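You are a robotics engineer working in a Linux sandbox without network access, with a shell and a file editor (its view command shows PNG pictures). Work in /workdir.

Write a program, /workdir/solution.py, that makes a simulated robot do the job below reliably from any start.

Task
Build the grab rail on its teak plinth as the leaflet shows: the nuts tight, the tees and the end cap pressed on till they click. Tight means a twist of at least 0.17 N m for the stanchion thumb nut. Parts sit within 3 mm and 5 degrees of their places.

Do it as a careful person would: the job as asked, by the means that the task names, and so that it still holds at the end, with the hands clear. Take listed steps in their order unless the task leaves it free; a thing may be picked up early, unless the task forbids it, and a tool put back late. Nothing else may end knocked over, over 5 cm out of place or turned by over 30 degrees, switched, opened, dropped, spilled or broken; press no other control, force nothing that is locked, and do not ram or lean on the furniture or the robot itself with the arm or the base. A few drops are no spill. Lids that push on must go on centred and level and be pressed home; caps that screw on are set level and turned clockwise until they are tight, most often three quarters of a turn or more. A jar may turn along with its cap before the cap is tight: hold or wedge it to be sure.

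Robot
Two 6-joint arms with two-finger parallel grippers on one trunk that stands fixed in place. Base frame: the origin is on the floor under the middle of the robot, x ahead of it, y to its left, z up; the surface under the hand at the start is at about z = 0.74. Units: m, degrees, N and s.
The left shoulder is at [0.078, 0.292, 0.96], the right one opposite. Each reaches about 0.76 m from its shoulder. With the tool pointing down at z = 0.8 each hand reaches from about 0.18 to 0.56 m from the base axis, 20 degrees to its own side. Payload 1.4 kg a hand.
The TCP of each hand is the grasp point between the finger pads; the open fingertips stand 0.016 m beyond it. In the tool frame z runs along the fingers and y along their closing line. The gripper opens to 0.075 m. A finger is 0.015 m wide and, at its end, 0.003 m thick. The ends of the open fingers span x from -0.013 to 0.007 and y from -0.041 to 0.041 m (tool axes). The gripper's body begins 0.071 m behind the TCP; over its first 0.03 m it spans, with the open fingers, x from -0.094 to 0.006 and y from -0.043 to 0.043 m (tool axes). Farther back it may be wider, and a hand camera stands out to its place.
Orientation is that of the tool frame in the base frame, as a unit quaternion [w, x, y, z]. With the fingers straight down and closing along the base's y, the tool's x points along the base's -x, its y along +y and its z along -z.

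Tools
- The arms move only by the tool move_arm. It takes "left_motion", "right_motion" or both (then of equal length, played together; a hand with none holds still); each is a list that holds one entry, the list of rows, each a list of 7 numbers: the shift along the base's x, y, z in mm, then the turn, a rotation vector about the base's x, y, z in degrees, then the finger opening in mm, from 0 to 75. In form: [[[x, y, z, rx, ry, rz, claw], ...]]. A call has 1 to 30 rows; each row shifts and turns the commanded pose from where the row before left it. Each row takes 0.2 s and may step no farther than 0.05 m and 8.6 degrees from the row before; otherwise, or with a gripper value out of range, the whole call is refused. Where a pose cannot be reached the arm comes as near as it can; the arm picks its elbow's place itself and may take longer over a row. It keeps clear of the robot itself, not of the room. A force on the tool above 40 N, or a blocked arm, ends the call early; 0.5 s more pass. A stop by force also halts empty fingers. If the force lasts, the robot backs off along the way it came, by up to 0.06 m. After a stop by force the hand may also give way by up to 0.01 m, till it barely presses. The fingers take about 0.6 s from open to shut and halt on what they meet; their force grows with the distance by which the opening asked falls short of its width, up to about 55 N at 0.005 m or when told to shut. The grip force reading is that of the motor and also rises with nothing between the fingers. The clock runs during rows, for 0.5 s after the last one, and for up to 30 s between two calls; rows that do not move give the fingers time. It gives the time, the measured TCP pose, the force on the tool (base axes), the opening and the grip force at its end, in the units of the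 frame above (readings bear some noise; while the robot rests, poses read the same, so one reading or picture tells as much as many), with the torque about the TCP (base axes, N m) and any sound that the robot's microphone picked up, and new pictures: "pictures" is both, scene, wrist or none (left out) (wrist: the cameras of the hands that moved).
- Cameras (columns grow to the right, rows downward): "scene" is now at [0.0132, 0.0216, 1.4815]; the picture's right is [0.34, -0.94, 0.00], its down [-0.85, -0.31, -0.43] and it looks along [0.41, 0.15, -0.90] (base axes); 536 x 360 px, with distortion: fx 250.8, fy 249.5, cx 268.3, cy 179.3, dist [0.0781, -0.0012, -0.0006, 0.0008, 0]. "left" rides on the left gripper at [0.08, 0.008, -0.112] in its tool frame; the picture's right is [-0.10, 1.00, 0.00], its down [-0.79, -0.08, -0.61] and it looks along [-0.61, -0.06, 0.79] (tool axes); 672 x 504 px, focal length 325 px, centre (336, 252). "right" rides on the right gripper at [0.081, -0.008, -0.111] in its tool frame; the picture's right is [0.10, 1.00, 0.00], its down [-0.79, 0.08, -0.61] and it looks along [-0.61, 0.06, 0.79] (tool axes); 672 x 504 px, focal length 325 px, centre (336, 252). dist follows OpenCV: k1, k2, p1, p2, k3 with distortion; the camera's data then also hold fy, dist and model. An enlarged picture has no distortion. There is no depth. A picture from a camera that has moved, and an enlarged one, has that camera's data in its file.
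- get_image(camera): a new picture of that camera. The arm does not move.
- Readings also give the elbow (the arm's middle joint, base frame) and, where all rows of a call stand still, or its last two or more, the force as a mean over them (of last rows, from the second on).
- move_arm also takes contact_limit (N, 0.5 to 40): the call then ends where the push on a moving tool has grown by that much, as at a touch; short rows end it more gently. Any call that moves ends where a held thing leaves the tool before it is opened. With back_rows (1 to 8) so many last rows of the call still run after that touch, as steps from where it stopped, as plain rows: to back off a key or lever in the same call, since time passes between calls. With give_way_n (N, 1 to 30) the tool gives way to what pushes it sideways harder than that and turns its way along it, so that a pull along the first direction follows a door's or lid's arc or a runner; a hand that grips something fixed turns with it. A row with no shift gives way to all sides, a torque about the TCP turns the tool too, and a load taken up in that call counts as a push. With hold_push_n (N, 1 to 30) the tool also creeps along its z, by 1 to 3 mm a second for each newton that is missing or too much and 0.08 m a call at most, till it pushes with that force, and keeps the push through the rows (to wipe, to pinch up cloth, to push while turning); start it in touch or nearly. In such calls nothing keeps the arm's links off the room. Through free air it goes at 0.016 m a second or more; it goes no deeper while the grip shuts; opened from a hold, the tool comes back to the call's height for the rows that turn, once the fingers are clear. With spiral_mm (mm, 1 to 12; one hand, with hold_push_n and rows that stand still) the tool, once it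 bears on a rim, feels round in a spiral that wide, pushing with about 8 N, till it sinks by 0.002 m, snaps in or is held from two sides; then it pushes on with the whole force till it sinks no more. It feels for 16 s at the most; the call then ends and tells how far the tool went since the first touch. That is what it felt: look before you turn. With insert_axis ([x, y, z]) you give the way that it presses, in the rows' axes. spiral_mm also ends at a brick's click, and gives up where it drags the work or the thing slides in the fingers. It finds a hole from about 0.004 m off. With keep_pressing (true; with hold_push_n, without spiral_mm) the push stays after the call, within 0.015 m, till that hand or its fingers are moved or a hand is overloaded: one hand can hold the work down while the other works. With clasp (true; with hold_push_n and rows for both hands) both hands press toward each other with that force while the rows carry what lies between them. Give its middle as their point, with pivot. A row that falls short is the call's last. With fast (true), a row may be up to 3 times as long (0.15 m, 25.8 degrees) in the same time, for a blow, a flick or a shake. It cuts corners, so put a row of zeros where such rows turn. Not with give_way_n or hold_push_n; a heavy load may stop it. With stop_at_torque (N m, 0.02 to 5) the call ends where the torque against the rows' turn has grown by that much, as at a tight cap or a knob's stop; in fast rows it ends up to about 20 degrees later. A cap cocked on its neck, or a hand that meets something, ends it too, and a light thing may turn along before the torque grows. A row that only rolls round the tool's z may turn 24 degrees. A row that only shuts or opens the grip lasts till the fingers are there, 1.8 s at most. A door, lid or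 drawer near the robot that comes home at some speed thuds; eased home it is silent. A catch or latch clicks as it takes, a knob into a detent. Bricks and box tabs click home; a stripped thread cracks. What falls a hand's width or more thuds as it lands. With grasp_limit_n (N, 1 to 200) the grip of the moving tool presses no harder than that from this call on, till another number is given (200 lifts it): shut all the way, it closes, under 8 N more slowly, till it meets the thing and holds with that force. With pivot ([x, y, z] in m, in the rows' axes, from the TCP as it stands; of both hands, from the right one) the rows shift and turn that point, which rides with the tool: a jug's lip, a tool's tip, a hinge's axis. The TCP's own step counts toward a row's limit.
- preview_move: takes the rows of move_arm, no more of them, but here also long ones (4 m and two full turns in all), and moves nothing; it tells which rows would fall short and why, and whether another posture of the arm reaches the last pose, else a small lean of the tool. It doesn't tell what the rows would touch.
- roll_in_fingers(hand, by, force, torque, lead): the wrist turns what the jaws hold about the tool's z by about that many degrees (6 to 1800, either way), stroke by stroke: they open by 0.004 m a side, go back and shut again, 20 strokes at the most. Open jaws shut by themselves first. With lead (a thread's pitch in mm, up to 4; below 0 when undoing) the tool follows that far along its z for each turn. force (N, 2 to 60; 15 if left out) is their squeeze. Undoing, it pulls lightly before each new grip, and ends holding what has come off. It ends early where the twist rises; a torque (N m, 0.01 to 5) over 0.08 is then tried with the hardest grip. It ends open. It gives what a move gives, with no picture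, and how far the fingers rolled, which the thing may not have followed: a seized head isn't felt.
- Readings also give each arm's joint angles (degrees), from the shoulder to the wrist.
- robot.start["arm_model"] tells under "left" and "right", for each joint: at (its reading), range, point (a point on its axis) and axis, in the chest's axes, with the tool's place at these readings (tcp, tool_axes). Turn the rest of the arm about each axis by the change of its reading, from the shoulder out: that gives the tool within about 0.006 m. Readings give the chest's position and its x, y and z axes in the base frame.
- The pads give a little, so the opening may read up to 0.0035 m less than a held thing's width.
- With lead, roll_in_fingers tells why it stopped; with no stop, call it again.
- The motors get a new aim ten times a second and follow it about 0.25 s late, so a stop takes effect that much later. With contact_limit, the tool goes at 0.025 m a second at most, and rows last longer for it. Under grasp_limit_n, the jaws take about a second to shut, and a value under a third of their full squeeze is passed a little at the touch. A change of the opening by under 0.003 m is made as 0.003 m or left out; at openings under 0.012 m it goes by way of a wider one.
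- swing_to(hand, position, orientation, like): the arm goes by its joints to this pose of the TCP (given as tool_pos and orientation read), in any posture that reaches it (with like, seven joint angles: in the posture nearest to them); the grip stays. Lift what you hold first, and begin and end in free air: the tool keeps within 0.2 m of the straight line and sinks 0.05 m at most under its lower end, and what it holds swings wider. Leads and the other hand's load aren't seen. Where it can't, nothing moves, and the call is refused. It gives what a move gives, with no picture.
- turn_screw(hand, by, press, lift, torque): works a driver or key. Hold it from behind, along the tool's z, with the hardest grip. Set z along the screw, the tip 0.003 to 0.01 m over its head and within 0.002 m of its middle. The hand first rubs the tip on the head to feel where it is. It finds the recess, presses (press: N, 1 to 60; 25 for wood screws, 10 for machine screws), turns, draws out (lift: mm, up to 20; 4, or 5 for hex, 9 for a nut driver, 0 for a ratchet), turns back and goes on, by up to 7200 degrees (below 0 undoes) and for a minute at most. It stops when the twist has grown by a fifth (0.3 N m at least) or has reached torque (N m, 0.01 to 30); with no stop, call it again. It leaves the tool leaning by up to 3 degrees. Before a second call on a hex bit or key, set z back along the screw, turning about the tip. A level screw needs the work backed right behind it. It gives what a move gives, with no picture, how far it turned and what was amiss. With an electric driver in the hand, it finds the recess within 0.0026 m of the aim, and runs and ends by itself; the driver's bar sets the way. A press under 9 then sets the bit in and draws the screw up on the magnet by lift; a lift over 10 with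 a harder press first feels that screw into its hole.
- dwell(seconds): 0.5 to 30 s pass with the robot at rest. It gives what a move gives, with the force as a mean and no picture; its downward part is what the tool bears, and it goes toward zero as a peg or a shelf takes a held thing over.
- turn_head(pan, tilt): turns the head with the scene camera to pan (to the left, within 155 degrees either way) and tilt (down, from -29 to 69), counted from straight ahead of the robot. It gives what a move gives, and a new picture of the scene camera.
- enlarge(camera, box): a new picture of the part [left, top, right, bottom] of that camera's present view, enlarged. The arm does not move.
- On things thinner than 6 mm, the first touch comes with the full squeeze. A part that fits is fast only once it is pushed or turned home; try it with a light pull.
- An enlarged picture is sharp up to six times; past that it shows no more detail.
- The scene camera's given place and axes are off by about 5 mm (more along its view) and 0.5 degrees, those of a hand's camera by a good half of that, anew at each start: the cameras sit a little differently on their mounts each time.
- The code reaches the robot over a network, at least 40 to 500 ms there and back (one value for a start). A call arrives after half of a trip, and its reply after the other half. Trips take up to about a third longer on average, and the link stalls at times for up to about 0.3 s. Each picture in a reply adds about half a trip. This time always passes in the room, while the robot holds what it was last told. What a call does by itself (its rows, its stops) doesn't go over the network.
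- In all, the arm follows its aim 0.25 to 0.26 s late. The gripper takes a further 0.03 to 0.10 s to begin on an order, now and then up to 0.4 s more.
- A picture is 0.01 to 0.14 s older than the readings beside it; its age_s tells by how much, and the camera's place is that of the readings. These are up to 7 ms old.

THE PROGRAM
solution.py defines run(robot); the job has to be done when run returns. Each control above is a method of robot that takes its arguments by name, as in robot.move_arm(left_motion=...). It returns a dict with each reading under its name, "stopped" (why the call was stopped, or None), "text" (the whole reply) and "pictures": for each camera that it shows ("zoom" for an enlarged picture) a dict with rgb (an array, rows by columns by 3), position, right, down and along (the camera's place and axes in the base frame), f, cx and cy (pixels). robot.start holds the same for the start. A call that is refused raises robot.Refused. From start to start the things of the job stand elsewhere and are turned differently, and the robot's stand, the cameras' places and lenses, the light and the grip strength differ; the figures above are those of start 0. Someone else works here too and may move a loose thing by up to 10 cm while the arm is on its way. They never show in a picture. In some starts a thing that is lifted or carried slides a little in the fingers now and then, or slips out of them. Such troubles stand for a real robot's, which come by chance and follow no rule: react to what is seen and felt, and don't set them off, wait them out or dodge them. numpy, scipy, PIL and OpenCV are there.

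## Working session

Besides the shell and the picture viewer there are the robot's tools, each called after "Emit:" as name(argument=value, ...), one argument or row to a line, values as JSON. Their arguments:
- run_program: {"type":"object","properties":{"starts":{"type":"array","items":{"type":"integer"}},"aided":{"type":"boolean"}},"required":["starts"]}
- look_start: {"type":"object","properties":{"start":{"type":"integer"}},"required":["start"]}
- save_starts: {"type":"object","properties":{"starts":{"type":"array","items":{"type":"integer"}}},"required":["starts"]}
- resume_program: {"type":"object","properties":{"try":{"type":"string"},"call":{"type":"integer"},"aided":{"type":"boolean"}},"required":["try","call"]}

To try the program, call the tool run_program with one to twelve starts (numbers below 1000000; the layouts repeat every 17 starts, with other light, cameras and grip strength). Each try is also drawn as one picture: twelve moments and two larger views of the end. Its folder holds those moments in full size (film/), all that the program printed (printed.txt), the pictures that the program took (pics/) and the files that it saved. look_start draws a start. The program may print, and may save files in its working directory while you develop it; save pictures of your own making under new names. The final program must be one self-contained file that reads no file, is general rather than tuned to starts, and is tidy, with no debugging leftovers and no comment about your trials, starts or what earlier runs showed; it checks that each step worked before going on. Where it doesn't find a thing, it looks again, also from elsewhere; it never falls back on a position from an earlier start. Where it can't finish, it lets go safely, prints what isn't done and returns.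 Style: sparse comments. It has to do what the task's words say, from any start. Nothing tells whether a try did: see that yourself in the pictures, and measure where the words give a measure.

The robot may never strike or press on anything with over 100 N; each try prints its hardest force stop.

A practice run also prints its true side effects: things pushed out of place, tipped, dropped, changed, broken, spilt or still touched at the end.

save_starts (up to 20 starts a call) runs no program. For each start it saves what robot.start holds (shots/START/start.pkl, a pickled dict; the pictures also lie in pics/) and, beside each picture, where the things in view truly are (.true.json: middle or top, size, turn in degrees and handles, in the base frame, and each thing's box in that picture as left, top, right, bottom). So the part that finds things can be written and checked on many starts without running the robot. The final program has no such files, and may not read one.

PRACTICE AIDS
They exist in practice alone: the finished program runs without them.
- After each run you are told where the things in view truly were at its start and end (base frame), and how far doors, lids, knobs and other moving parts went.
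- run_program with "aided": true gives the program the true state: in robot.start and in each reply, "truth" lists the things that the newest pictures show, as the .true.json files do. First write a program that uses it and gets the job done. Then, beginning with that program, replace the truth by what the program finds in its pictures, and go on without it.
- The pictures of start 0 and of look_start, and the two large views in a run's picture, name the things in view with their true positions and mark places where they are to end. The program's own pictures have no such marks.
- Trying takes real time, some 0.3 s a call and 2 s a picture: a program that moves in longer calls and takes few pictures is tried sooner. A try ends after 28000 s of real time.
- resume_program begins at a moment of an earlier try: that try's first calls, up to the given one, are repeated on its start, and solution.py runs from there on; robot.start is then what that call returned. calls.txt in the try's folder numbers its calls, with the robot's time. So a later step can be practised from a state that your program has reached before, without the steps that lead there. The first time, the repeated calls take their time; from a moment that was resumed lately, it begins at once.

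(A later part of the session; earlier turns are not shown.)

```bash
cd /workdir && cat src/g_hands.py
```

```text
# ---------------------------------------------------------------- moving things

REACH = 0.715
PARK = np.array([0, -55, 138, 8, 90, 0]) * DEG


class Move:
    """An arm and a grasp that take a thing to a place."""

    def __init__(self, arm, grasp, place):
        self.arm, self.grasp, self.place = arm, grasp, place


def awkward(q):
    """The cost of a wrist that is wound far round, and of an arm that is folded so that its elbow stands out."""
    return (q[..., 5] / 3) ** 2 + (np.maximum(q[..., 2] - 135 * DEG, 0) / (20 * DEG)) ** 2


def drawn_back(T, distance):
    return T @ shift(z=-distance)


class Hands(Body):
    def __init__(self, robot):
        super().__init__(robot)
        self.world = World(self.arms)
        self.sight = Sight(self, self.world)

    def other(self, arm):
        return self.right if arm is self.left else self.left

    def wake(self):
        """Folds both arms out of the scene camera's view; a hand that stands out to the side is lifted in over the stair rail."""
        for arm in self.arms:
            high = np.array([0, -35, 80, 0, 90, 0]) * DEG
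            over = [arm.q + np.array([0, -18, 0, -25, 0, 0]) * DEG, np.r_[arm.q[0], high[1:]], high] if arm.q[0] < -10 * DEG else []
            self.follow(arm, over + [PARK])
            self.regain_step(arm)

    def travel(self, arm, q):
        if not arm.in_step:
            self.regain_step(arm)
        self.follow(arm, self.world.route(arm, q), rest=1)

    def park(self, arm, fold=0):
        q = PARK + np.array([0, 0, 0, fold, 0, 0]) * DEG
        if np.abs(arm.q - q).max() > 3 * DEG and not arm.busy:
            self.travel(arm, q)

    def lines(self, goals, length):
        """Joint paths on which the tools go straight, by at most that many mm a row."""
        moves = {arm: gap(arm.tool(), T) for arm, T in goals.items()}
        count = max(math.ceil(max(norm(d[:3]) / (length * MM), norm(d[3:]) / (5 * DEG), 1)) for d in moves.values())
        paths = {arm: arm.solve(np.array([moved(arm.tool(), d * k / count) for k in range(1, count + 1)])) for arm, d in moves.items()}
        for arm, path in paths.items():
            if arm.room(path).min() < 0.5:
                raise Failed(f'the {arm.name} arm cannot reach')
        return paths

    def glide(self, arm, T, length=15):
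        self.play({arm: arm.lead(self.lines({arm: T}, length)[arm])})

    def run_up(self, arm, T, way, again=False):
        """Comes to a pose along a way, with each joint on the side of its play on which going on will keep it.

        Done again, it makes up for the lag that the joints have shown so far."""
        q, behind = arm.solve(np.array([T, shift(*(-8 * MM * way)) @ T]))
        if arm.room(np.array([q, behind])).min() < 0.5:
            raise Failed(f'the {arm.name} arm cannot reach')
        if self.world.clearance(arm, q, None, [(shape, B, 0) for shape, B, _ in self.world.obstacles(arm)], most=0)[0] < -3 * MM:
            raise Failed(f'no room for the {arm.name} hand')
        if not again:
            arm.sides, arm.lag, arm.run_ups = np.where(np.abs(q - behind) > 0.02 * DEG, np.sign(q - behind), 1), np.zeros(6), 0
        run = arm.sides * np.maximum(np.abs(q - behind), 0.6 * DEG)
        aim, back = arm.aims(q, arm.sides) + arm.lag, arm.aims(q - run, -arm.sides) + arm.lag
        first = np.linspace(arm.aim, back, 2 + int(norm(gap(arm.tool(), T)[:3]) / (12 * MM)))[1:]
        self.play({arm: np.vstack([first, back, aim - np.outer([0.9, 0.65, 0.4, 0.2, 0.07, 0], run)])})
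        arm.motion, arm.run_ups = arm.sides.copy(), arm.run_ups + 1
        arm.lag = arm.lag + (q - arm.middle()) / (arm.run_ups + 0.4)
        lag_log(arm, 0)
        note('   run', arm.run_ups, gap(T, arm.tool())[:3] / MM, np.round((q - arm.middle()) * arm.sides / DEG * 100))

    def advance(self, arm, T, length=4):
        """Goes on after a run-up."""
        path, start = self.lines({arm: T}, length)[arm], arm.middle()
        path = np.vstack([path[:-1], (np.vstack([start, path])[-2] + 2 * path[-1]) / 3, path[-1]])
        aims = arm.aims(path, np.sign(path[-1] - start)) + arm.lag
        self.play({arm: np.where(np.abs(path[-1] - start) > 0.3 * DEG, aims, arm.aim + path - start)})

    def strain(self, arm, T, force):
        """The aims at which the arm's soft joints press with a force, and without a twist, where the tool stands at T."""
        q = arm.solve(T)
        give = arm.jacobian(q, T[:3, 3])[:3].T @ force / STIFFNESS
        return arm.aims(q, np.clip(give / DEAD_BAND, -1, 1)) + give

    def set_claw(self, arm, opening, squeeze=200):
        arm.claw = opening
        self.play({arm: arm.aim[None]}, grasp_limit_n=squeeze)

    def rise(self, arm, height, along=EZ):
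        """Lifts the hand, tipping it where the wrist has no more room."""
        q = arm.solve(shift(*(height * along)) @ arm.tool())
        if arm.room(q) > 1:
            self.glide(arm, shift(*(height * along)) @ arm.tool(), 12)
        elif not np.isnan(q).any():
            self.follow(arm, [np.clip(q, arm.limits[0] + 2 * DEG, arm.limits[1] - 2 * DEG)], length=12)
        else:
            self.follow(arm, [arm.middle() - np.array([0, height / 0.6, 0, 0, 0, 0])], length=12)

    def take_view(self, arm, views, obstacles):
        """Goes to the cheapest of the views (cost, target, tool orientation, height in the picture, distance) that it can."""
        for _, target, R, height, distance in sorted(views, key=lambda view: view[0]):
            sight = arm.mount[:3, :3] @ np.array([0, -height, 1]) / math.hypot(height, 1)
            T = shift(*(target - R[:3, :3] @ (arm.mount[:3, 3] + distance * sight))) @ R
            q = arm.solve(T)
            if T[2, 3] > TABLE + 0.11 and arm.room(q) > 7 and self.world.clearance(arm, q, arm.claw, obstacles)[0] > 22 * MM:
                self.travel(arm, q)
                return True
        return False

    def calibrate(self, arm):
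        """Looks at the plinth from several sides to learn where the arm truly is."""
        world, side = self.world, 1 if arm is self.left else -1
        self.park(self.other(arm))
        for swing, pitch, lean in ((0, 5, 0), (60, 5, 0), (25, 30, -20), (-60, 5, 0), (-10, 15, 25)):
            target = apply(world.plinth.pose, (0, side * 30 * MM, PLINTH_TOP * MM))
            bearing = heading(target - arm.points[0])
            views = [(2 * (1 - ease) + abs(tip) / 20 + abs(distance - 0.25) * 10, target,
                      turn(EZ, bearing + side * swing * ease) @ turn(EX, side * lean * ease) @ pointing(EY, pitch + tip), 0.38, distance)
                     for ease, tip, distance in itertools.product((1, 0.7, 0.4, 0), (0, -12, 12, -24, 24), (0.25, 0.22, 0.28))]
            if self.take_view(arm, views, world.obstacles(arm)):
                view = self.look(arm)
                self.sight.fingers(arm, view)
                self.sight.plinth(arm, view, 35 * MM)
        if self.sight.calibrator.views[arm] < 3:
            raise Failed(f'the {arm.name} hand does not find the plinth')

    def within_reach(self, thing):
        """A thing's pose, drawn in if it seems to lie beyond the longest reach: so far out, places are known less well."""
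        way = min((thing.middle - arm.points[0] for arm in self.arms), key=norm) * (1, 1, 0)
        return shift(*way * min(0, REACH / norm(way) - 1)) @ thing.pose

    def moves(self, thing, start, places, arms, lift=30 * MM * EZ, lean=70, margins=(5.5, 3.5, 2), accept=None):
        """The best move of a thing from a pose to one of the places (pose, cost), where the tool may lean so far; or None."""
        found = grasps(thing.kind, start)
        if not found or not places:
            return None
        tools, costs = np.array([grasp.tool for grasp in found]), np.array([grasp.cost for grasp in found])
        above = np.array([drawn_back(grasp.tool, grasp.over + 14 * MM) for grasp in found])
        ends = np.array([T for T, _ in places])[:, None] @ tools
        upright = ends[..., 2, 2] < -math.cos(lean * DEG)
        up, options, poses = shift(z=4 * MM), [], {}
        for arm in (arm for arm in arms if not arm.busy):
            taking = arm.solve(np.stack([up @ start @ tools, start @ above, shift(z=22 * MM) @ start @ tools], -3))
            usable = np.flatnonzero((arm.room(taking).min(-1) > 2) & upright.any(0))
            if len(usable):
                T = ends[:, usable]
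                giving = arm.solve(np.stack([up @ T, drawn_back(T, 30 * MM), shift(*lift) @ T], -3))
                room = arm.room(giving).min(-1) * upright[:, usable]
                cost = (costs[usable] + np.array([c for _, c in places])[:, None] + (10 / np.maximum(room, 1)) ** 1.5
                        + (8 / arm.room(taking[usable]).min(-1)) ** 1.5 + awkward(giving[..., 0, :]) + awkward(taking[usable, 0]))
                options += [(cost[p, g], arm, usable[g], p, taking[usable[g]], giving[p, g]) for p, g in zip(*np.nonzero(room > 4))]
                poses[arm] = self.world.obstacles(arm, [thing], alone=not self.other(arm).busy)
        options.sort(key=lambda option: option[0])
        known, accepted = {}, {}

        def clearance(arm, q, opening):
            key = arm, np.round(q[0] / (0.7 * DEG)).tobytes()
            if key not in known:
                known[key] = self.world.clearance(arm, q, opening, poses[arm], most=8 * MM).min()
            return known[key]

        for margin in margins:
            for _, arm, g, p, taking, giving in options:
                grasp = found[g]
                if clearance(arm, taking, grasp.opening) < margin * MM:
                    continue
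                if clearance(arm, giving, grasp.width + 8) < min(margin, 4) * MM:
                    continue
                if accept and p not in accepted:
                    accepted[p] = accept(settled(thing.kind, places[p][0]))
                if accepted.get(p, True):
                    return Move(arm, grasp, places[p][0])
        return None

    def approach(self, arm, thing, grasp):
        """Brings the open hand over a thing and measures it; False if it is not where it was thought to be."""
        self.park(self.other(arm))
        obstacles = self.world.obstacles(arm)
        T = thing.pose @ grasp.tool
        arm.claw = max(grasp.opening, 50)
        views = [arm.solve(drawn_back(T, grasp.over + distance * MM)) for distance in (58, 43, 28, 14)]
        views = [q for q in views if arm.room(q) > 2]
        if not views:
            raise Failed(f'no place from which to look at the {thing.name}')
        self.travel(arm, views[int(np.argmax(self.world.clearance(arm, views, arm.claw, obstacles, most=20 * MM)))])
        before = thing.pose
        if not self.sight.loose(self.look_at(arm, thing, 28 * MM), thing, 22 * MM, 180 if thing.name == 'tee' else 20):
            raise Missing(f'the {thing.name} is not where it was')
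        change = gap(before @ grasp.tool, thing.pose @ grasp.tool)
        return norm(change[:3]) < 6 * MM and norm(change[3:]) < 6 * DEG

    def pick(self, arm, thing, grasp):
        """Pinches a thing that the hand has approached, and lifts it a little."""
        arm.claw = grasp.opening
        T, over = self.within_reach(thing) @ grasp.tool, grasp.over
        self.run_up(arm, drawn_back(T, over), T[:3, 2])
        for _ in range(3):
            if not self.sight.loose(self.look_at(arm, thing), thing, 6 * MM, 5):
                raise Missing(f'the {thing.name} is not where it was')
            T = self.within_reach(thing) @ grasp.tool
            miss = norm(gap(arm.tool(), drawn_back(T, over))[:3])
            if miss > 2 * MM:
                self.run_up(arm, drawn_back(T, over), T[:3, 2], again=True)
            if miss < 5 * MM:
                break
        self.advance(arm, T, 5)
        note('pick', thing.name, gap(T, arm.tool())[:3] / MM, arm.force, arm.q / DEG)
        if norm(gap(arm.tool(), T)[:3]) > 2 * MM:
            self.run_up(arm, T, T[:3, 2], again=True)
            note('pick again', gap(T, arm.tool())[:3] / MM, arm.force)
        if norm(gap(arm.tool(), T)[:3]) > 4 * MM:
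            raise Failed(f'the fingers do not get round the {thing.name}')
        self.set_claw(arm, 0, thing.kind.squeeze)
        if abs(arm.width + 1 - grasp.width) > 4:
            raise Missing(f'the fingers did not close on the {thing.name}')
        grip = inv(arm.tool()) @ thing.pose
        pinch = inv(grasp.tool)
        grip[1, 3] = pinch[1, 3]
        arm.load, arm.way_out, arm.weight, arm.weight_at = thing, EZ, thing.kind.weight, apply(grip, thing.shape.middle)
        thing.grip, thing.seat, thing.share = grip, None, 0.8
        self.rise(arm, 22 * MM)
        self.check_load(arm)

    def check_load(self, arm):
        if not self.holds(arm):
            raise Missing(f'the {arm.load.name} has left the fingers')

    def holds(self, arm):
        return arm.load is not None and arm.width > arm.load.kind.pinches[0][2] - 6

    def release(self, arm, extra=9):
        thing, tool = arm.load, arm.tool()
        thing.pose, arm.load = tool @ thing.grip, None
        self.set_claw(arm, min(75, arm.width + extra + 1))

    def measure(self, arm, load=True):
        """Sees the plinth, and the thing in the hand, with that hand's camera."""
        view = self.look(arm)
        if not self.sight.plinth(arm, view):
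            raise Missing('the plinth is not where it was')
        if arm.load:
            self.check_load(arm)
            if load and not self.sight.held(arm, self.look_at(arm, arm.load) if arm.load.shape.radius < SMALL else view):
                raise Missing(f'the {arm.load.name} is not in the fingers as it should be')
        return view

    def seated(self, arm, thing, heights):
        """Measures the plinth and a thing on it, which may stand at these heights (mm) over its seat; gives its pose there, or None."""
        view = self.measure(arm)
        return self.sight.seated(self.look_at(arm, thing) if thing.shape.radius < SMALL else view, thing, [(0, 0, z) for z in heights])

    def tool_for(self, arm, seat, offset=(0, 0, 0)):
        """The tool pose that puts its load at a seat on the plinth, shifted by an offset in mm."""
        return self.world.plinth.pose @ shift(*np.multiply(offset, MM)) @ seat @ inv(arm.load.grip)

    def line_up(self, arm, seat, way, distance, points, measure=None, within=1.0 * MM):
        """Brings the held thing to a distance (mm) from its seat, back along a way, with its points in line with their places."""
        for attempt in range(4):
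            self.run_up(arm, self.tool_for(arm, seat, way * distance), -self.world.plinth.pose[:3, :3] @ way, attempt > 0)
            (measure or self.measure)(arm)
            error = apply(inv(self.world.plinth.pose) @ arm.load.pose, points) - apply(seat, points)
            note('line_up', attempt, error.ravel() / MM, gap(inv(self.world.plinth.pose) @ arm.load.pose, seat)[3:] / DEG)
            if np.linalg.norm(error - np.outer(error @ way, way), axis=1).max() < within * (1 + attempt / 3):
                break

    def height_over(self, arm, seat, way=EZ):
        self.world.settle()
        return ((inv(self.world.plinth.pose) @ arm.load.pose)[:3, 3] - seat[:3, 3]) @ way / MM

    def wiggle(self, arm, T, way, radius, pivot=None, push=0.0):
        """Moves the tool round a pose in a spiral, pushing against a way with so many N; about a pivot, the radius is an angle."""
        u = np.cross(way, EX if abs(way[0]) < 0.7 else EZ)
        s = np.linspace(0, 1, 26)
        ring = radius * np.sqrt(s) * np.exp(1j * 2 * math.pi * 3.2 * np.sqrt(s))
        offsets = [z.real * u + z.imag * np.cross(way, u) for z in (*ring, ring[-1] / 2, 0j)]
        moves = [shift(*offset) if pivot is None else pose(pivot, rot(offset)) @ pose(-pivot) for offset in offsets]
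        give = arm.jacobian(arm.q, T[:3, 3])[:3].T @ way * -push / STIFFNESS
        self.play({arm: arm.lead(arm.solve(np.array(moves) @ T)) + give})
```

```bash
cd /workdir && cat src/h_work.py src/j_job.py
```

```text
# ---------------------------------------------------------------- fetching and placing

class Work(Hands):
    def survey(self):
        """Looks over the table with both arms folded away; if things are missing, again with the hands held otherwise."""
        world = self.world
        for fold, pan in ((0, 0), (-45, 8)):
            for arm in self.arms:
                self.park(arm, fold)
            found = Survey(*scene_views(self.robot, pan, TILES), world)
            note('survey', [(thing.name, *(thing.middle / MM).round().astype(int).tolist()) for thing in found.things if thing.seat is None], found.corner / MM)
            plinth, mounted, self.plinth_from_head = found.things[0], world.mounted(), found.things[0].middle
            for thing in found.things:
                thing.pose = shift(*world.skew) @ thing.pose
            if not world.things or norm((plinth.middle - world.plinth.middle)[:2]) > 14 * MM:
                self.sight.calibrator.forget_place(plinth.pose, 6 if world.things else 3, 1)
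            else:
                plinth = world.plinth
            world.things = ([plinth] + mounted + [arm.load for arm in self.arms if arm.load]
                            + [thing for thing in found.things[1:] if thing.seat is None])
            world.corner, world.clutter = found.corner + world.skew[:2], found.clutter
            if all(len(world.all(name)) == looks[0] for name, looks in LOOKS.items()):
                break

    def attempt(self, step, *what, tries=6):
        """Does a step; after trouble, frees the hands, looks round and does it anew."""
        for done in range(tries):
            try:
                if done:
                    self.recover()
                return step(*what)
            except Exception as trouble:
                note_trouble(self, step, trouble)
                if done == tries - 1:
                    raise

    def recover(self):
        free = [arm for arm in self.arms if not arm.busy]
        for arm in free:
            if not arm.in_step:
                self.regain_step(arm)
            if not self.holds(arm):
                arm.load = None
                self.set_claw(arm, min(75, max(arm.claw, arm.width + 10)))
            if arm.tool()[2, 3] < TABLE + 0.17:
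                self.rise(arm, 42 * MM, arm.way_out if arm.load else -arm.tool()[:3, 2])
                arm.way_out = EZ
        if not self.right.busy:
            self.survey()
        for arm in free:
            if arm.load:
                self.put_away(arm)

    def spots(self, thing, toward):
        """Free places, on the table or the plinth, at which a thing may be put down: (pose, cost)."""
        world, reach = self.world, thing.shape.radius
        grid = [(x, y, TABLE) for x in np.arange(0.27, 0.6, 0.025) for y in world.corner[1] - np.arange(0.04, 0.8, 0.025)
                if min(x - world.corner[0], world.corner[1] - y) > reach + 15 * MM]
        points = np.vstack([grid, apply(world.plinth.pose, box((-20, 0, 20), (-20, 0, 20), (PLINTH_TOP,)))])
        free = np.full(len(points), np.inf)
        for shape, T, _ in world.obstacles(self.left, [thing], alone=True):
            for height in (4 * MM, 20 * MM):
                distance = np.min([solid.distance(apply(inv(T), points + height * EZ)) for solid in shape.solids[:1 if shape is PLINTH else None]], 0)
                free = np.minimum(free, np.where((points[:, 2] > TABLE) & (shape is PLINTH), np.inf, distance))
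        cost = (np.linalg.norm(points - thing.middle, axis=1) + np.linalg.norm(points - toward, axis=1)) / 0.2 + 0.04 / np.maximum(free - reach, MM)
        chosen = []
        for k in np.argsort(cost):
            if free[k] > reach + 12 * MM and all(norm(points[k] - points[i]) > 45 * MM for i in chosen):
                chosen.append(k)
        return [(points[k], cost[k]) for k in chosen[:16]]

    def put_down_places(self, thing, spots, rests):
        places = []
        for (point, cost), (rest, _) in itertools.product(spots, rests):
            middle = apply(rest, thing.shape.middle) * (1, 1, 0)
            # A tee that is set on the rim of its foot rights itself.
            tips = [(shift(side * 14.8 * MM) @ turn(EY, side * 12) @ shift(-side * 14.8 * MM), 2.0) for side in SIDES if rest[2, 3] > 30 * MM]
            places += [(shift(*point) @ turn(EZ, a) @ tip @ shift(*-middle) @ rest, cost + more)
                       for a in range(0, 360, 60 if thing.kind.round else 20) for tip, more in [(FLAT, 0), *tips]]
        return places

    def plan(self, thing, final, toward):
        """The next move toward the one that final(pose) gives, and whether it is that one itself."""
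        start = self.within_reach(thing)
        move = final(start)
        if move:
            return move, True
        spots = self.spots(thing, toward)

        def relay(start, accept, rests):
            for first in range(0, len(spots), 4):
                move = self.moves(thing, start, self.put_down_places(thing, spots[first:first + 4], rests), self.arms, accept=accept)
                if move:
                    return move

        ready = thing.kind.rests[-1:]
        move = relay(start, final, ready) or relay(start, lambda T: relay(T, final, ready), [resting(thing.kind, start)])
        if not move:
            raise Failed(f'no way to take the {thing.name} to its place')
        return move, False

    def fetch(self, thing, final, toward, take=True):
        """Takes a thing into the hand as final(pose) asks, or only readies it: it is put elsewhere where one grasp will not do."""
        for _ in range(4):
            for _ in range(3):
                move, direct = self.plan(thing, final, toward)
                if direct and not take:
                    return move
                if self.approach(move.arm, thing, move.grasp):
                    break
            self.pick(move.arm, thing, move.grasp)
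            if direct:
                return move
            self.put_down(move.arm, move.place)
        raise Failed(f'the {thing.name} could not be taken up as it has to be')

    def put_down(self, arm, place):
        thing = arm.load
        self.travel(arm, arm.solve(shift(z=22 * MM) @ place @ inv(thing.grip)))
        self.check_load(arm)
        T = place @ inv(thing.grip)
        self.run_up(arm, shift(z=6 * MM) @ T, -EZ)
        self.advance(arm, shift(z=-2 * MM) @ T, 2)
        self.release(arm)
        thing.pose = settled(thing.kind, pose((*thing.pose[:2, 3], place[2, 3]), place[:3, :3]))
        self.withdraw(arm)

    def put_away(self, arm):
        """Lays down what a hand holds, in whatever way it may sit in the fingers."""
        thing = arm.load
        self.sight.held(arm, self.look_at(arm, thing))
        obstacles = self.world.obstacles(arm)
        places = self.put_down_places(thing, self.spots(thing, thing.middle), thing.kind.rests)
        tools = np.array([T @ inv(thing.grip) for T, _ in places])
        q = arm.solve(np.stack([shift(z=4 * MM) @ tools, shift(z=25 * MM) @ tools], 1))
        for k in np.argsort([cost for _, cost in places] + 6 * tools[:, 2, 2] + 20 / np.maximum(arm.room(q).min(-1), 1)):
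            if arm.room(q[k]).min() > 3 and self.world.clearance(arm, q[k], arm.width + 10, obstacles).min() > 2 * MM:
                self.travel(arm, q[k, 1])
                try:
                    self.play({arm: arm.lead(self.lines({arm: shift(z=-6 * MM) @ tools[k]}, 3)[arm])}, contact_limit=6)
                except Stopped:
                    pass
                self.release(arm)
                self.regain_step(arm)
                self.withdraw(arm)
                return self.survey()
        raise Failed(f'no place to lay the {thing.name} down')

    def withdraw(self, arm, distance=40 * MM):
        self.rise(arm, distance, -arm.tool()[:3, 2])

    def bring(self, name, seats, way, distance, lean, arms=None, take=True):
        """Fetches the handiest loose thing of a sort and holds it some way (mm) off one of the seats; gives the arm and that seat."""
        world = self.world
        loose = [thing for thing in world.all(name) if thing.seat is None]
        if not loose:
            raise Missing(f'no {name} is to be seen')
        side = np.sign(seats[0][1, 3])
        thing = max(loose, key=lambda thing: side * thing.middle[1])

        def final(start):
            places = [(world.plinth.pose @ seat, 0) for seat in seats]
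            return self.moves(thing, start, places, arms or self.arms, world.plinth.pose[:3, :3] @ way * distance * MM, lean)

        move = self.fetch(thing, final, (world.plinth.pose @ seats[0])[:3, 3], take)
        seat = min(seats, key=lambda T: norm(gap(world.plinth.pose @ T, move.place)))
        if take:
            self.travel(move.arm, move.arm.solve(self.tool_for(move.arm, seat, way * distance)))
            move.arm.way_out = world.plinth.pose[:3, :3] @ way
        return move.arm, seat

    def enter(self, arm, seat, way, drop, depth, points):
        """Brings the held thing onto what it meets that far (mm) from its seat, and makes sure that it has gone on by depth."""
        self.measure(arm)
        for _ in range(5):
            self.line_up(arm, seat, way, drop + 4, points)
            self.advance(arm, self.tool_for(arm, seat, way * (drop - depth - 2)), 2.5)
            self.measure(arm, load=False)
            note('ENTRY', arm.load.name, drop, '%.1f' % self.height_over(arm, seat, way), arm.force)
            if self.height_over(arm, seat, way) < drop - 0.7 * depth:
                return
            self.wiggle(arm, self.tool_for(arm, seat, way * (drop - depth)), way, 4.5 * MM)
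            self.sight.calibrator.loosen(2, 1)
            self.measure(arm, load=False)
            note('WIGGLE', '%.1f' % self.height_over(arm, seat, way), arm.force)
            if self.height_over(arm, seat, way) < drop - 0.5 * depth:
                return
            self.rise(arm, 14 * MM, way)
            self.measure(arm)
        raise Failed(f'the {arm.load.name} does not go on')

    def press(self, poses, forces):
        """Pushes each hand, where it stands at its pose, with a growing share of its force (N) till something clicks."""
        self.heard, last = '', {arm: arm.aim for arm in poses}
        try:
            for share in np.linspace(0.25, 1, 7):
                self.play({arm: np.linspace(arm.aim, self.strain(arm, T, share * forces[arm]), 5)[[1, 2, 3, 4, 4]] for arm, T in poses.items()})
                note('press', '%.2f' % share, [(arm.force, gap(T, arm.tool()) / UNITS) for arm, T in poses.items()], self.heard)
                if 'snap' in self.heard or 'click' in self.heard:
                    return True
            return False
        finally:
            self.play({arm: np.linspace(arm.aim, last[arm], 8)[1:] for arm in poses})

    def let_go(self, arm, seat):
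        thing = arm.load
        self.release(arm)
        thing.seat = seat
        self.sight.calibrator.loosen(2, 1)
        self.withdraw(arm)

    def leave(self, arm, seat, heights=(0,)):
        """Lets go of a thing at its seat, draws back and measures how it sits."""
        thing = arm.load
        self.let_go(arm, seat)
        for _ in range(3):
            T = self.seated(arm, thing, heights)
            note('LEFT', thing.name, T is not None and gap(seat, T) / UNITS)
            if T is not None:
                return
            self.rise(arm, 20 * MM)
        thing.seat = None
        raise Missing(f'the {thing.name} is not at its place')


# ---------------------------------------------------------------- the steps of the leaflet

STUDS = box((50, -50), (0,), (0,))
NUT_START = 41.0


def turns(seat, axis, angles):
    return [seat @ turn(axis, angle) for angle in angles]


class Stanchions(Work):
    def at_seat(self, name, seat):
        for thing in self.world.all(name):
            if thing.seat is not None and norm((thing.seat - seat)[:2, 3]) < 10 * MM:
                return thing

    def make_room(self):
        """Slides the plinth away from the robot if the hands could not turn the near nuts."""
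        world = self.world
        T = world.plinth.pose
        if apply(T, box((-50,), (-100, 100), (0,)))[:, 0].min() > 0.238:
            return
        rest = world.one('rest')
        farthest = apply(rest.pose, REST.points)[:, 0].min() - PLINTH.high[0] + 40 * MM
        goal = pose((min(0.308, farthest), T[1, 3], TABLE))
        self.drag([goal, shift(-10 * MM) @ goal])
        self.survey()

    def drag(self, goals):
        """Takes the plinth by its far studs and slides it through these poses."""
        world, grips = self.world, {}
        for arm, side in zip(self.arms, SIDES):
            obstacles = world.obstacles(arm, [world.plinth])
            options = []
            for yaw, pitch in itertools.product(range(-30, 46, 15), (-10, 0, 10)):
                grip = shift(50 * MM, side * 100 * MM, 36 * MM) @ turn(EZ, -side * yaw) @ pointing(EY, pitch) @ shift(0, 0, -8 * MM)
                q = arm.solve(np.array([shift(z=z) @ T @ grip for T in (world.plinth.pose, *goals) for z in (0, 40 * MM)]))
                if arm.room(q).min() > 3:
                    room = world.clearance(arm, q[:2], 30, obstacles, most=15 * MM).min() / MM
                    options.append((room + min(arm.room(q).min(), 12) - abs(pitch) / 4 - abs(yaw) / 10, grip))
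            if not options:
                raise Failed('the plinth is out of reach')
            grips[arm] = max(options, key=lambda option: option[0])[1]
            arm.claw = 30
            self.travel(arm, arm.solve(shift(z=40 * MM) @ world.plinth.pose @ grips[arm]))
            self.measure(arm)
            self.run_up(arm, shift(z=22 * MM) @ world.plinth.pose @ grips[arm], -EZ)
            self.advance(arm, world.plinth.pose @ grips[arm])
        for arm in self.arms:
            self.set_claw(arm, 0)
        note('studs', [arm.width for arm in self.arms])
        if min(arm.width for arm in self.arms) < 2:
            raise Missing('the fingers missed a stud')
        for goal in goals:
            lag = np.zeros((2, 3))
            for _ in range(3):
                paths = self.lines({arm: shift(*more) @ goal @ grips[arm] for arm, more in zip(self.arms, lag)}, 4)
                self.play({arm: arm.lead(path) for arm, path in paths.items()})
                studs = np.array([arm.tool()[:3, 3] - (goal @ grips[arm])[:3, 3] for arm in self.arms]) * (1, 1, 0)
                note('drag', studs.ravel() / MM, [arm.force for arm in self.arms])
                if np.abs(studs[:, 0]).max() < 2.5 * MM:
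                    break
                lag = np.clip(lag - studs * (1, 0, 0), -20 * MM, 20 * MM)
        self.play({arm: arm.q[None] for arm in self.arms})
        world.plinth.pose = goals[-1]
        self.sight.calibrator.forget_place(goals[-1], 8, 3)
        for arm in self.arms:
            self.set_claw(arm, 30)
            self.rise(arm, 45 * MM)
            self.measure(arm)

    def lay(self, name, side):
        """Puts a pad or a stanchion over a pair of studs."""
        height = PLINTH_TOP if name == 'pad' else PAD_TOP
        drop = STUD_TOP - height
        arm, seat = self.bring(name, turns(shift(0, side * 100 * MM, height * MM), EZ, (0, 180)), EZ, drop + 20, 21)
        self.enter(arm, seat, EZ, drop, 6, STUDS)
        self.advance(arm, self.tool_for(arm, seat, (0, 0, -2)), 3)
        self.leave(arm, seat)

    def set_nut(self, stud):
        drop = STUD_TOP - NUT_START
        arm, seat = self.bring('nut', turns(shift(*stud[:2], NUT_START * MM), EZ, range(0, 360, 20)), EZ, drop + 20, 26)
        self.enter(arm, seat, EZ, drop, 5, np.zeros((1, 3)))
        self.leave(arm, seat, (0, 3))

    def fasten(self, stud):
        if not self.at_seat('nut', shift(*stud)):
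            self.set_nut(stud)
        self.screw(stud)

    def set_tee(self, side):
        drop = POST_TOP + 35 - RAIL_HEIGHT
        arm, seat = self.bring('tee', turns(shift(0, side * 100 * MM, RAIL_HEIGHT * MM), EZ, (0, 180)), EZ, drop + 20, 12)
        self.enter(arm, seat, EZ, drop, 6, box((0,), (-20, 20), (-35,)))
        self.advance(arm, self.tool_for(arm, seat, (0, 0, 4)), 2.5)
        if not self.press({arm: self.tool_for(arm, seat, (0, 0, 2))}, {arm: -38 * EZ}):
            raise Failed('a tee does not click')
        self.leave(arm, seat, (0, 6))

    def nut_tool(self, nut, yaw, pitch):
        """The tool pose that pinches a nut on its stud, with the fingertips clear of the plate."""
        T = shift(*nut.seat[:3, 3]) @ shift(z=9 * MM) @ turn(EZ, yaw) @ pointing(EY, pitch) @ shift(MM, 0, -10 * MM)
        T[2, 3] += nut.seat[2, 3] + (6 - pitch / 10) * MM - apply(T, FINGERTIPS)[:, 2].min()
        return self.world.plinth.pose @ T

    def stroke_window(self, nut):
        """The arm, its pitch and the first and last heading of the longest handy stroke."""
        yaws, options = np.arange(-180, 181, 3), []
        seat, nut.seat = nut.seat, shift(*nut.seat[:2, 3], PLATE_TOP * MM)
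        for arm, pitch in itertools.product(self.arms, (-10, 0, 10, 20, 30)):
            tools = np.array([self.nut_tool(nut, yaw, pitch) for yaw in yaws])
            q = arm.solve(tools)
            good = (arm.room(q) > 3.5) & (arm.room(arm.solve(shift(z=32 * MM) @ tools)) > 1)
            if good.any():
                obstacles = self.world.obstacles(arm, [nut], alone=True)
                good[good] = self.world.clearance(arm, q[good], 31, obstacles, most=8 * MM) > 2 * MM
            for first, last in np.flatnonzero(np.diff(np.r_[0, good, 0])).reshape(-1, 2) - (0, 1):
                while last - first > 46:
                    first, last = (first + 1, last) if abs(q[first, 5]) > abs(q[last, 5]) else (first, last - 1)
                span = yaws[last] - yaws[first]
                stretch = max(0, 30 - arm.room(q[first:last + 1] * (1, 1, 1, 1, 1, 0)).min()) / 100
                options.append((span * (1 - abs(pitch) / 80 - stretch), span, arm, pitch, yaws[last], yaws[first]))
        nut.seat = seat
        options = [option for option in options if option[1] > 24]
        if not options:
            raise Failed('no room to turn a nut')
        return max(options, key=lambda option: option[0])[2:]

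    def screw(self, stud):
        """Runs a nut down its stud, stroke by stroke, till its twist rises."""
        nut = self.at_seat('nut', shift(*stud))
        arm, pitch, first, last = self.stroke_window(nut)
        note('window', arm.name, pitch, first, last)
        self.park(self.other(arm))
        arm.claw = 36
        self.travel(arm, arm.solve(shift(z=25 * MM) @ self.nut_tool(nut, first, pitch)))
        self.measure(arm)
        self.run_up(arm, shift(z=14 * MM) @ self.nut_tool(nut, first, pitch), -EZ)
        self.advance(arm, self.nut_tool(nut, first, pitch))
        trim, stops, turned_by = np.zeros(3), 0, (NUT_START - nut.seat[2, 3] / MM) * 360
        for stroke in itertools.count():
            yaws = np.linspace(first, last, math.ceil((first - last) / (13 if turned_by < 1900 else 7)) + 1)
            path = arm.solve(np.array([shift(*trim) @ self.nut_tool(nut, yaw, pitch) for yaw in yaws]))
            try:
                self.play({arm: np.c_[np.vstack([arm.aim, arm.lead(path[1:])]), [0] * len(yaws)]}, fast=True,
                          grasp_limit_n=40 if turned_by < 2700 else 200, stop_at_torque=0.3)
                stops = 0
            except Stopped as stop:
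                if 'torque' not in str(stop):
                    raise
                stops += 1
            if abs(arm.width - 24) > 4:
                raise Missing('the fingers did not close on the nut')
            yaw = heading((inv(self.world.plinth.pose) @ arm.tool())[:3, 1]) - 90
            turned_by += wrap(first - yaw - 90) + 90
            nut.seat = shift(*stud[:2], max(PLATE_TOP, NUT_START - turned_by / 360) * MM)
            note('stroke', stroke, '%.0f' % turned_by, 'tq %.2f' % arm.torque[2], 'w %.1f' % arm.width, stops, nut_truth(nut))
            if stops:
                self.set_claw(arm, 32)
                self.regain_step(arm)
                path = np.vstack([path[yaws > first - wrap(first - yaw - 90) - 91], arm.middle()])
            if stops >= (1 if turned_by > 1700 else 3) or turned_by > 3600:
                break
            self.play({arm: np.c_[np.vstack([arm.aim, arm.lead(path[-2::-1])]), [32] * len(path)]}, fast=True)
            trim += 0.4 * gap(arm.tool(), self.nut_tool(nut, first, pitch))[:3]
            if stroke % 6 == 5:
                self.sight.plinth(arm, self.look(arm))
        self.set_claw(arm, 36)
        self.withdraw(arm)
        T = self.seated(arm, nut, (0, 3, 6))
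        note('nut seat', T is not None and T[:3, 3] / MM)
        if not stops or T is None or T[2, 3] > (PLATE_TOP + 3.5) * MM:
            nut.seat = shift(*stud[:2], NUT_START * MM)
            raise Failed('a nut is not tight')
```

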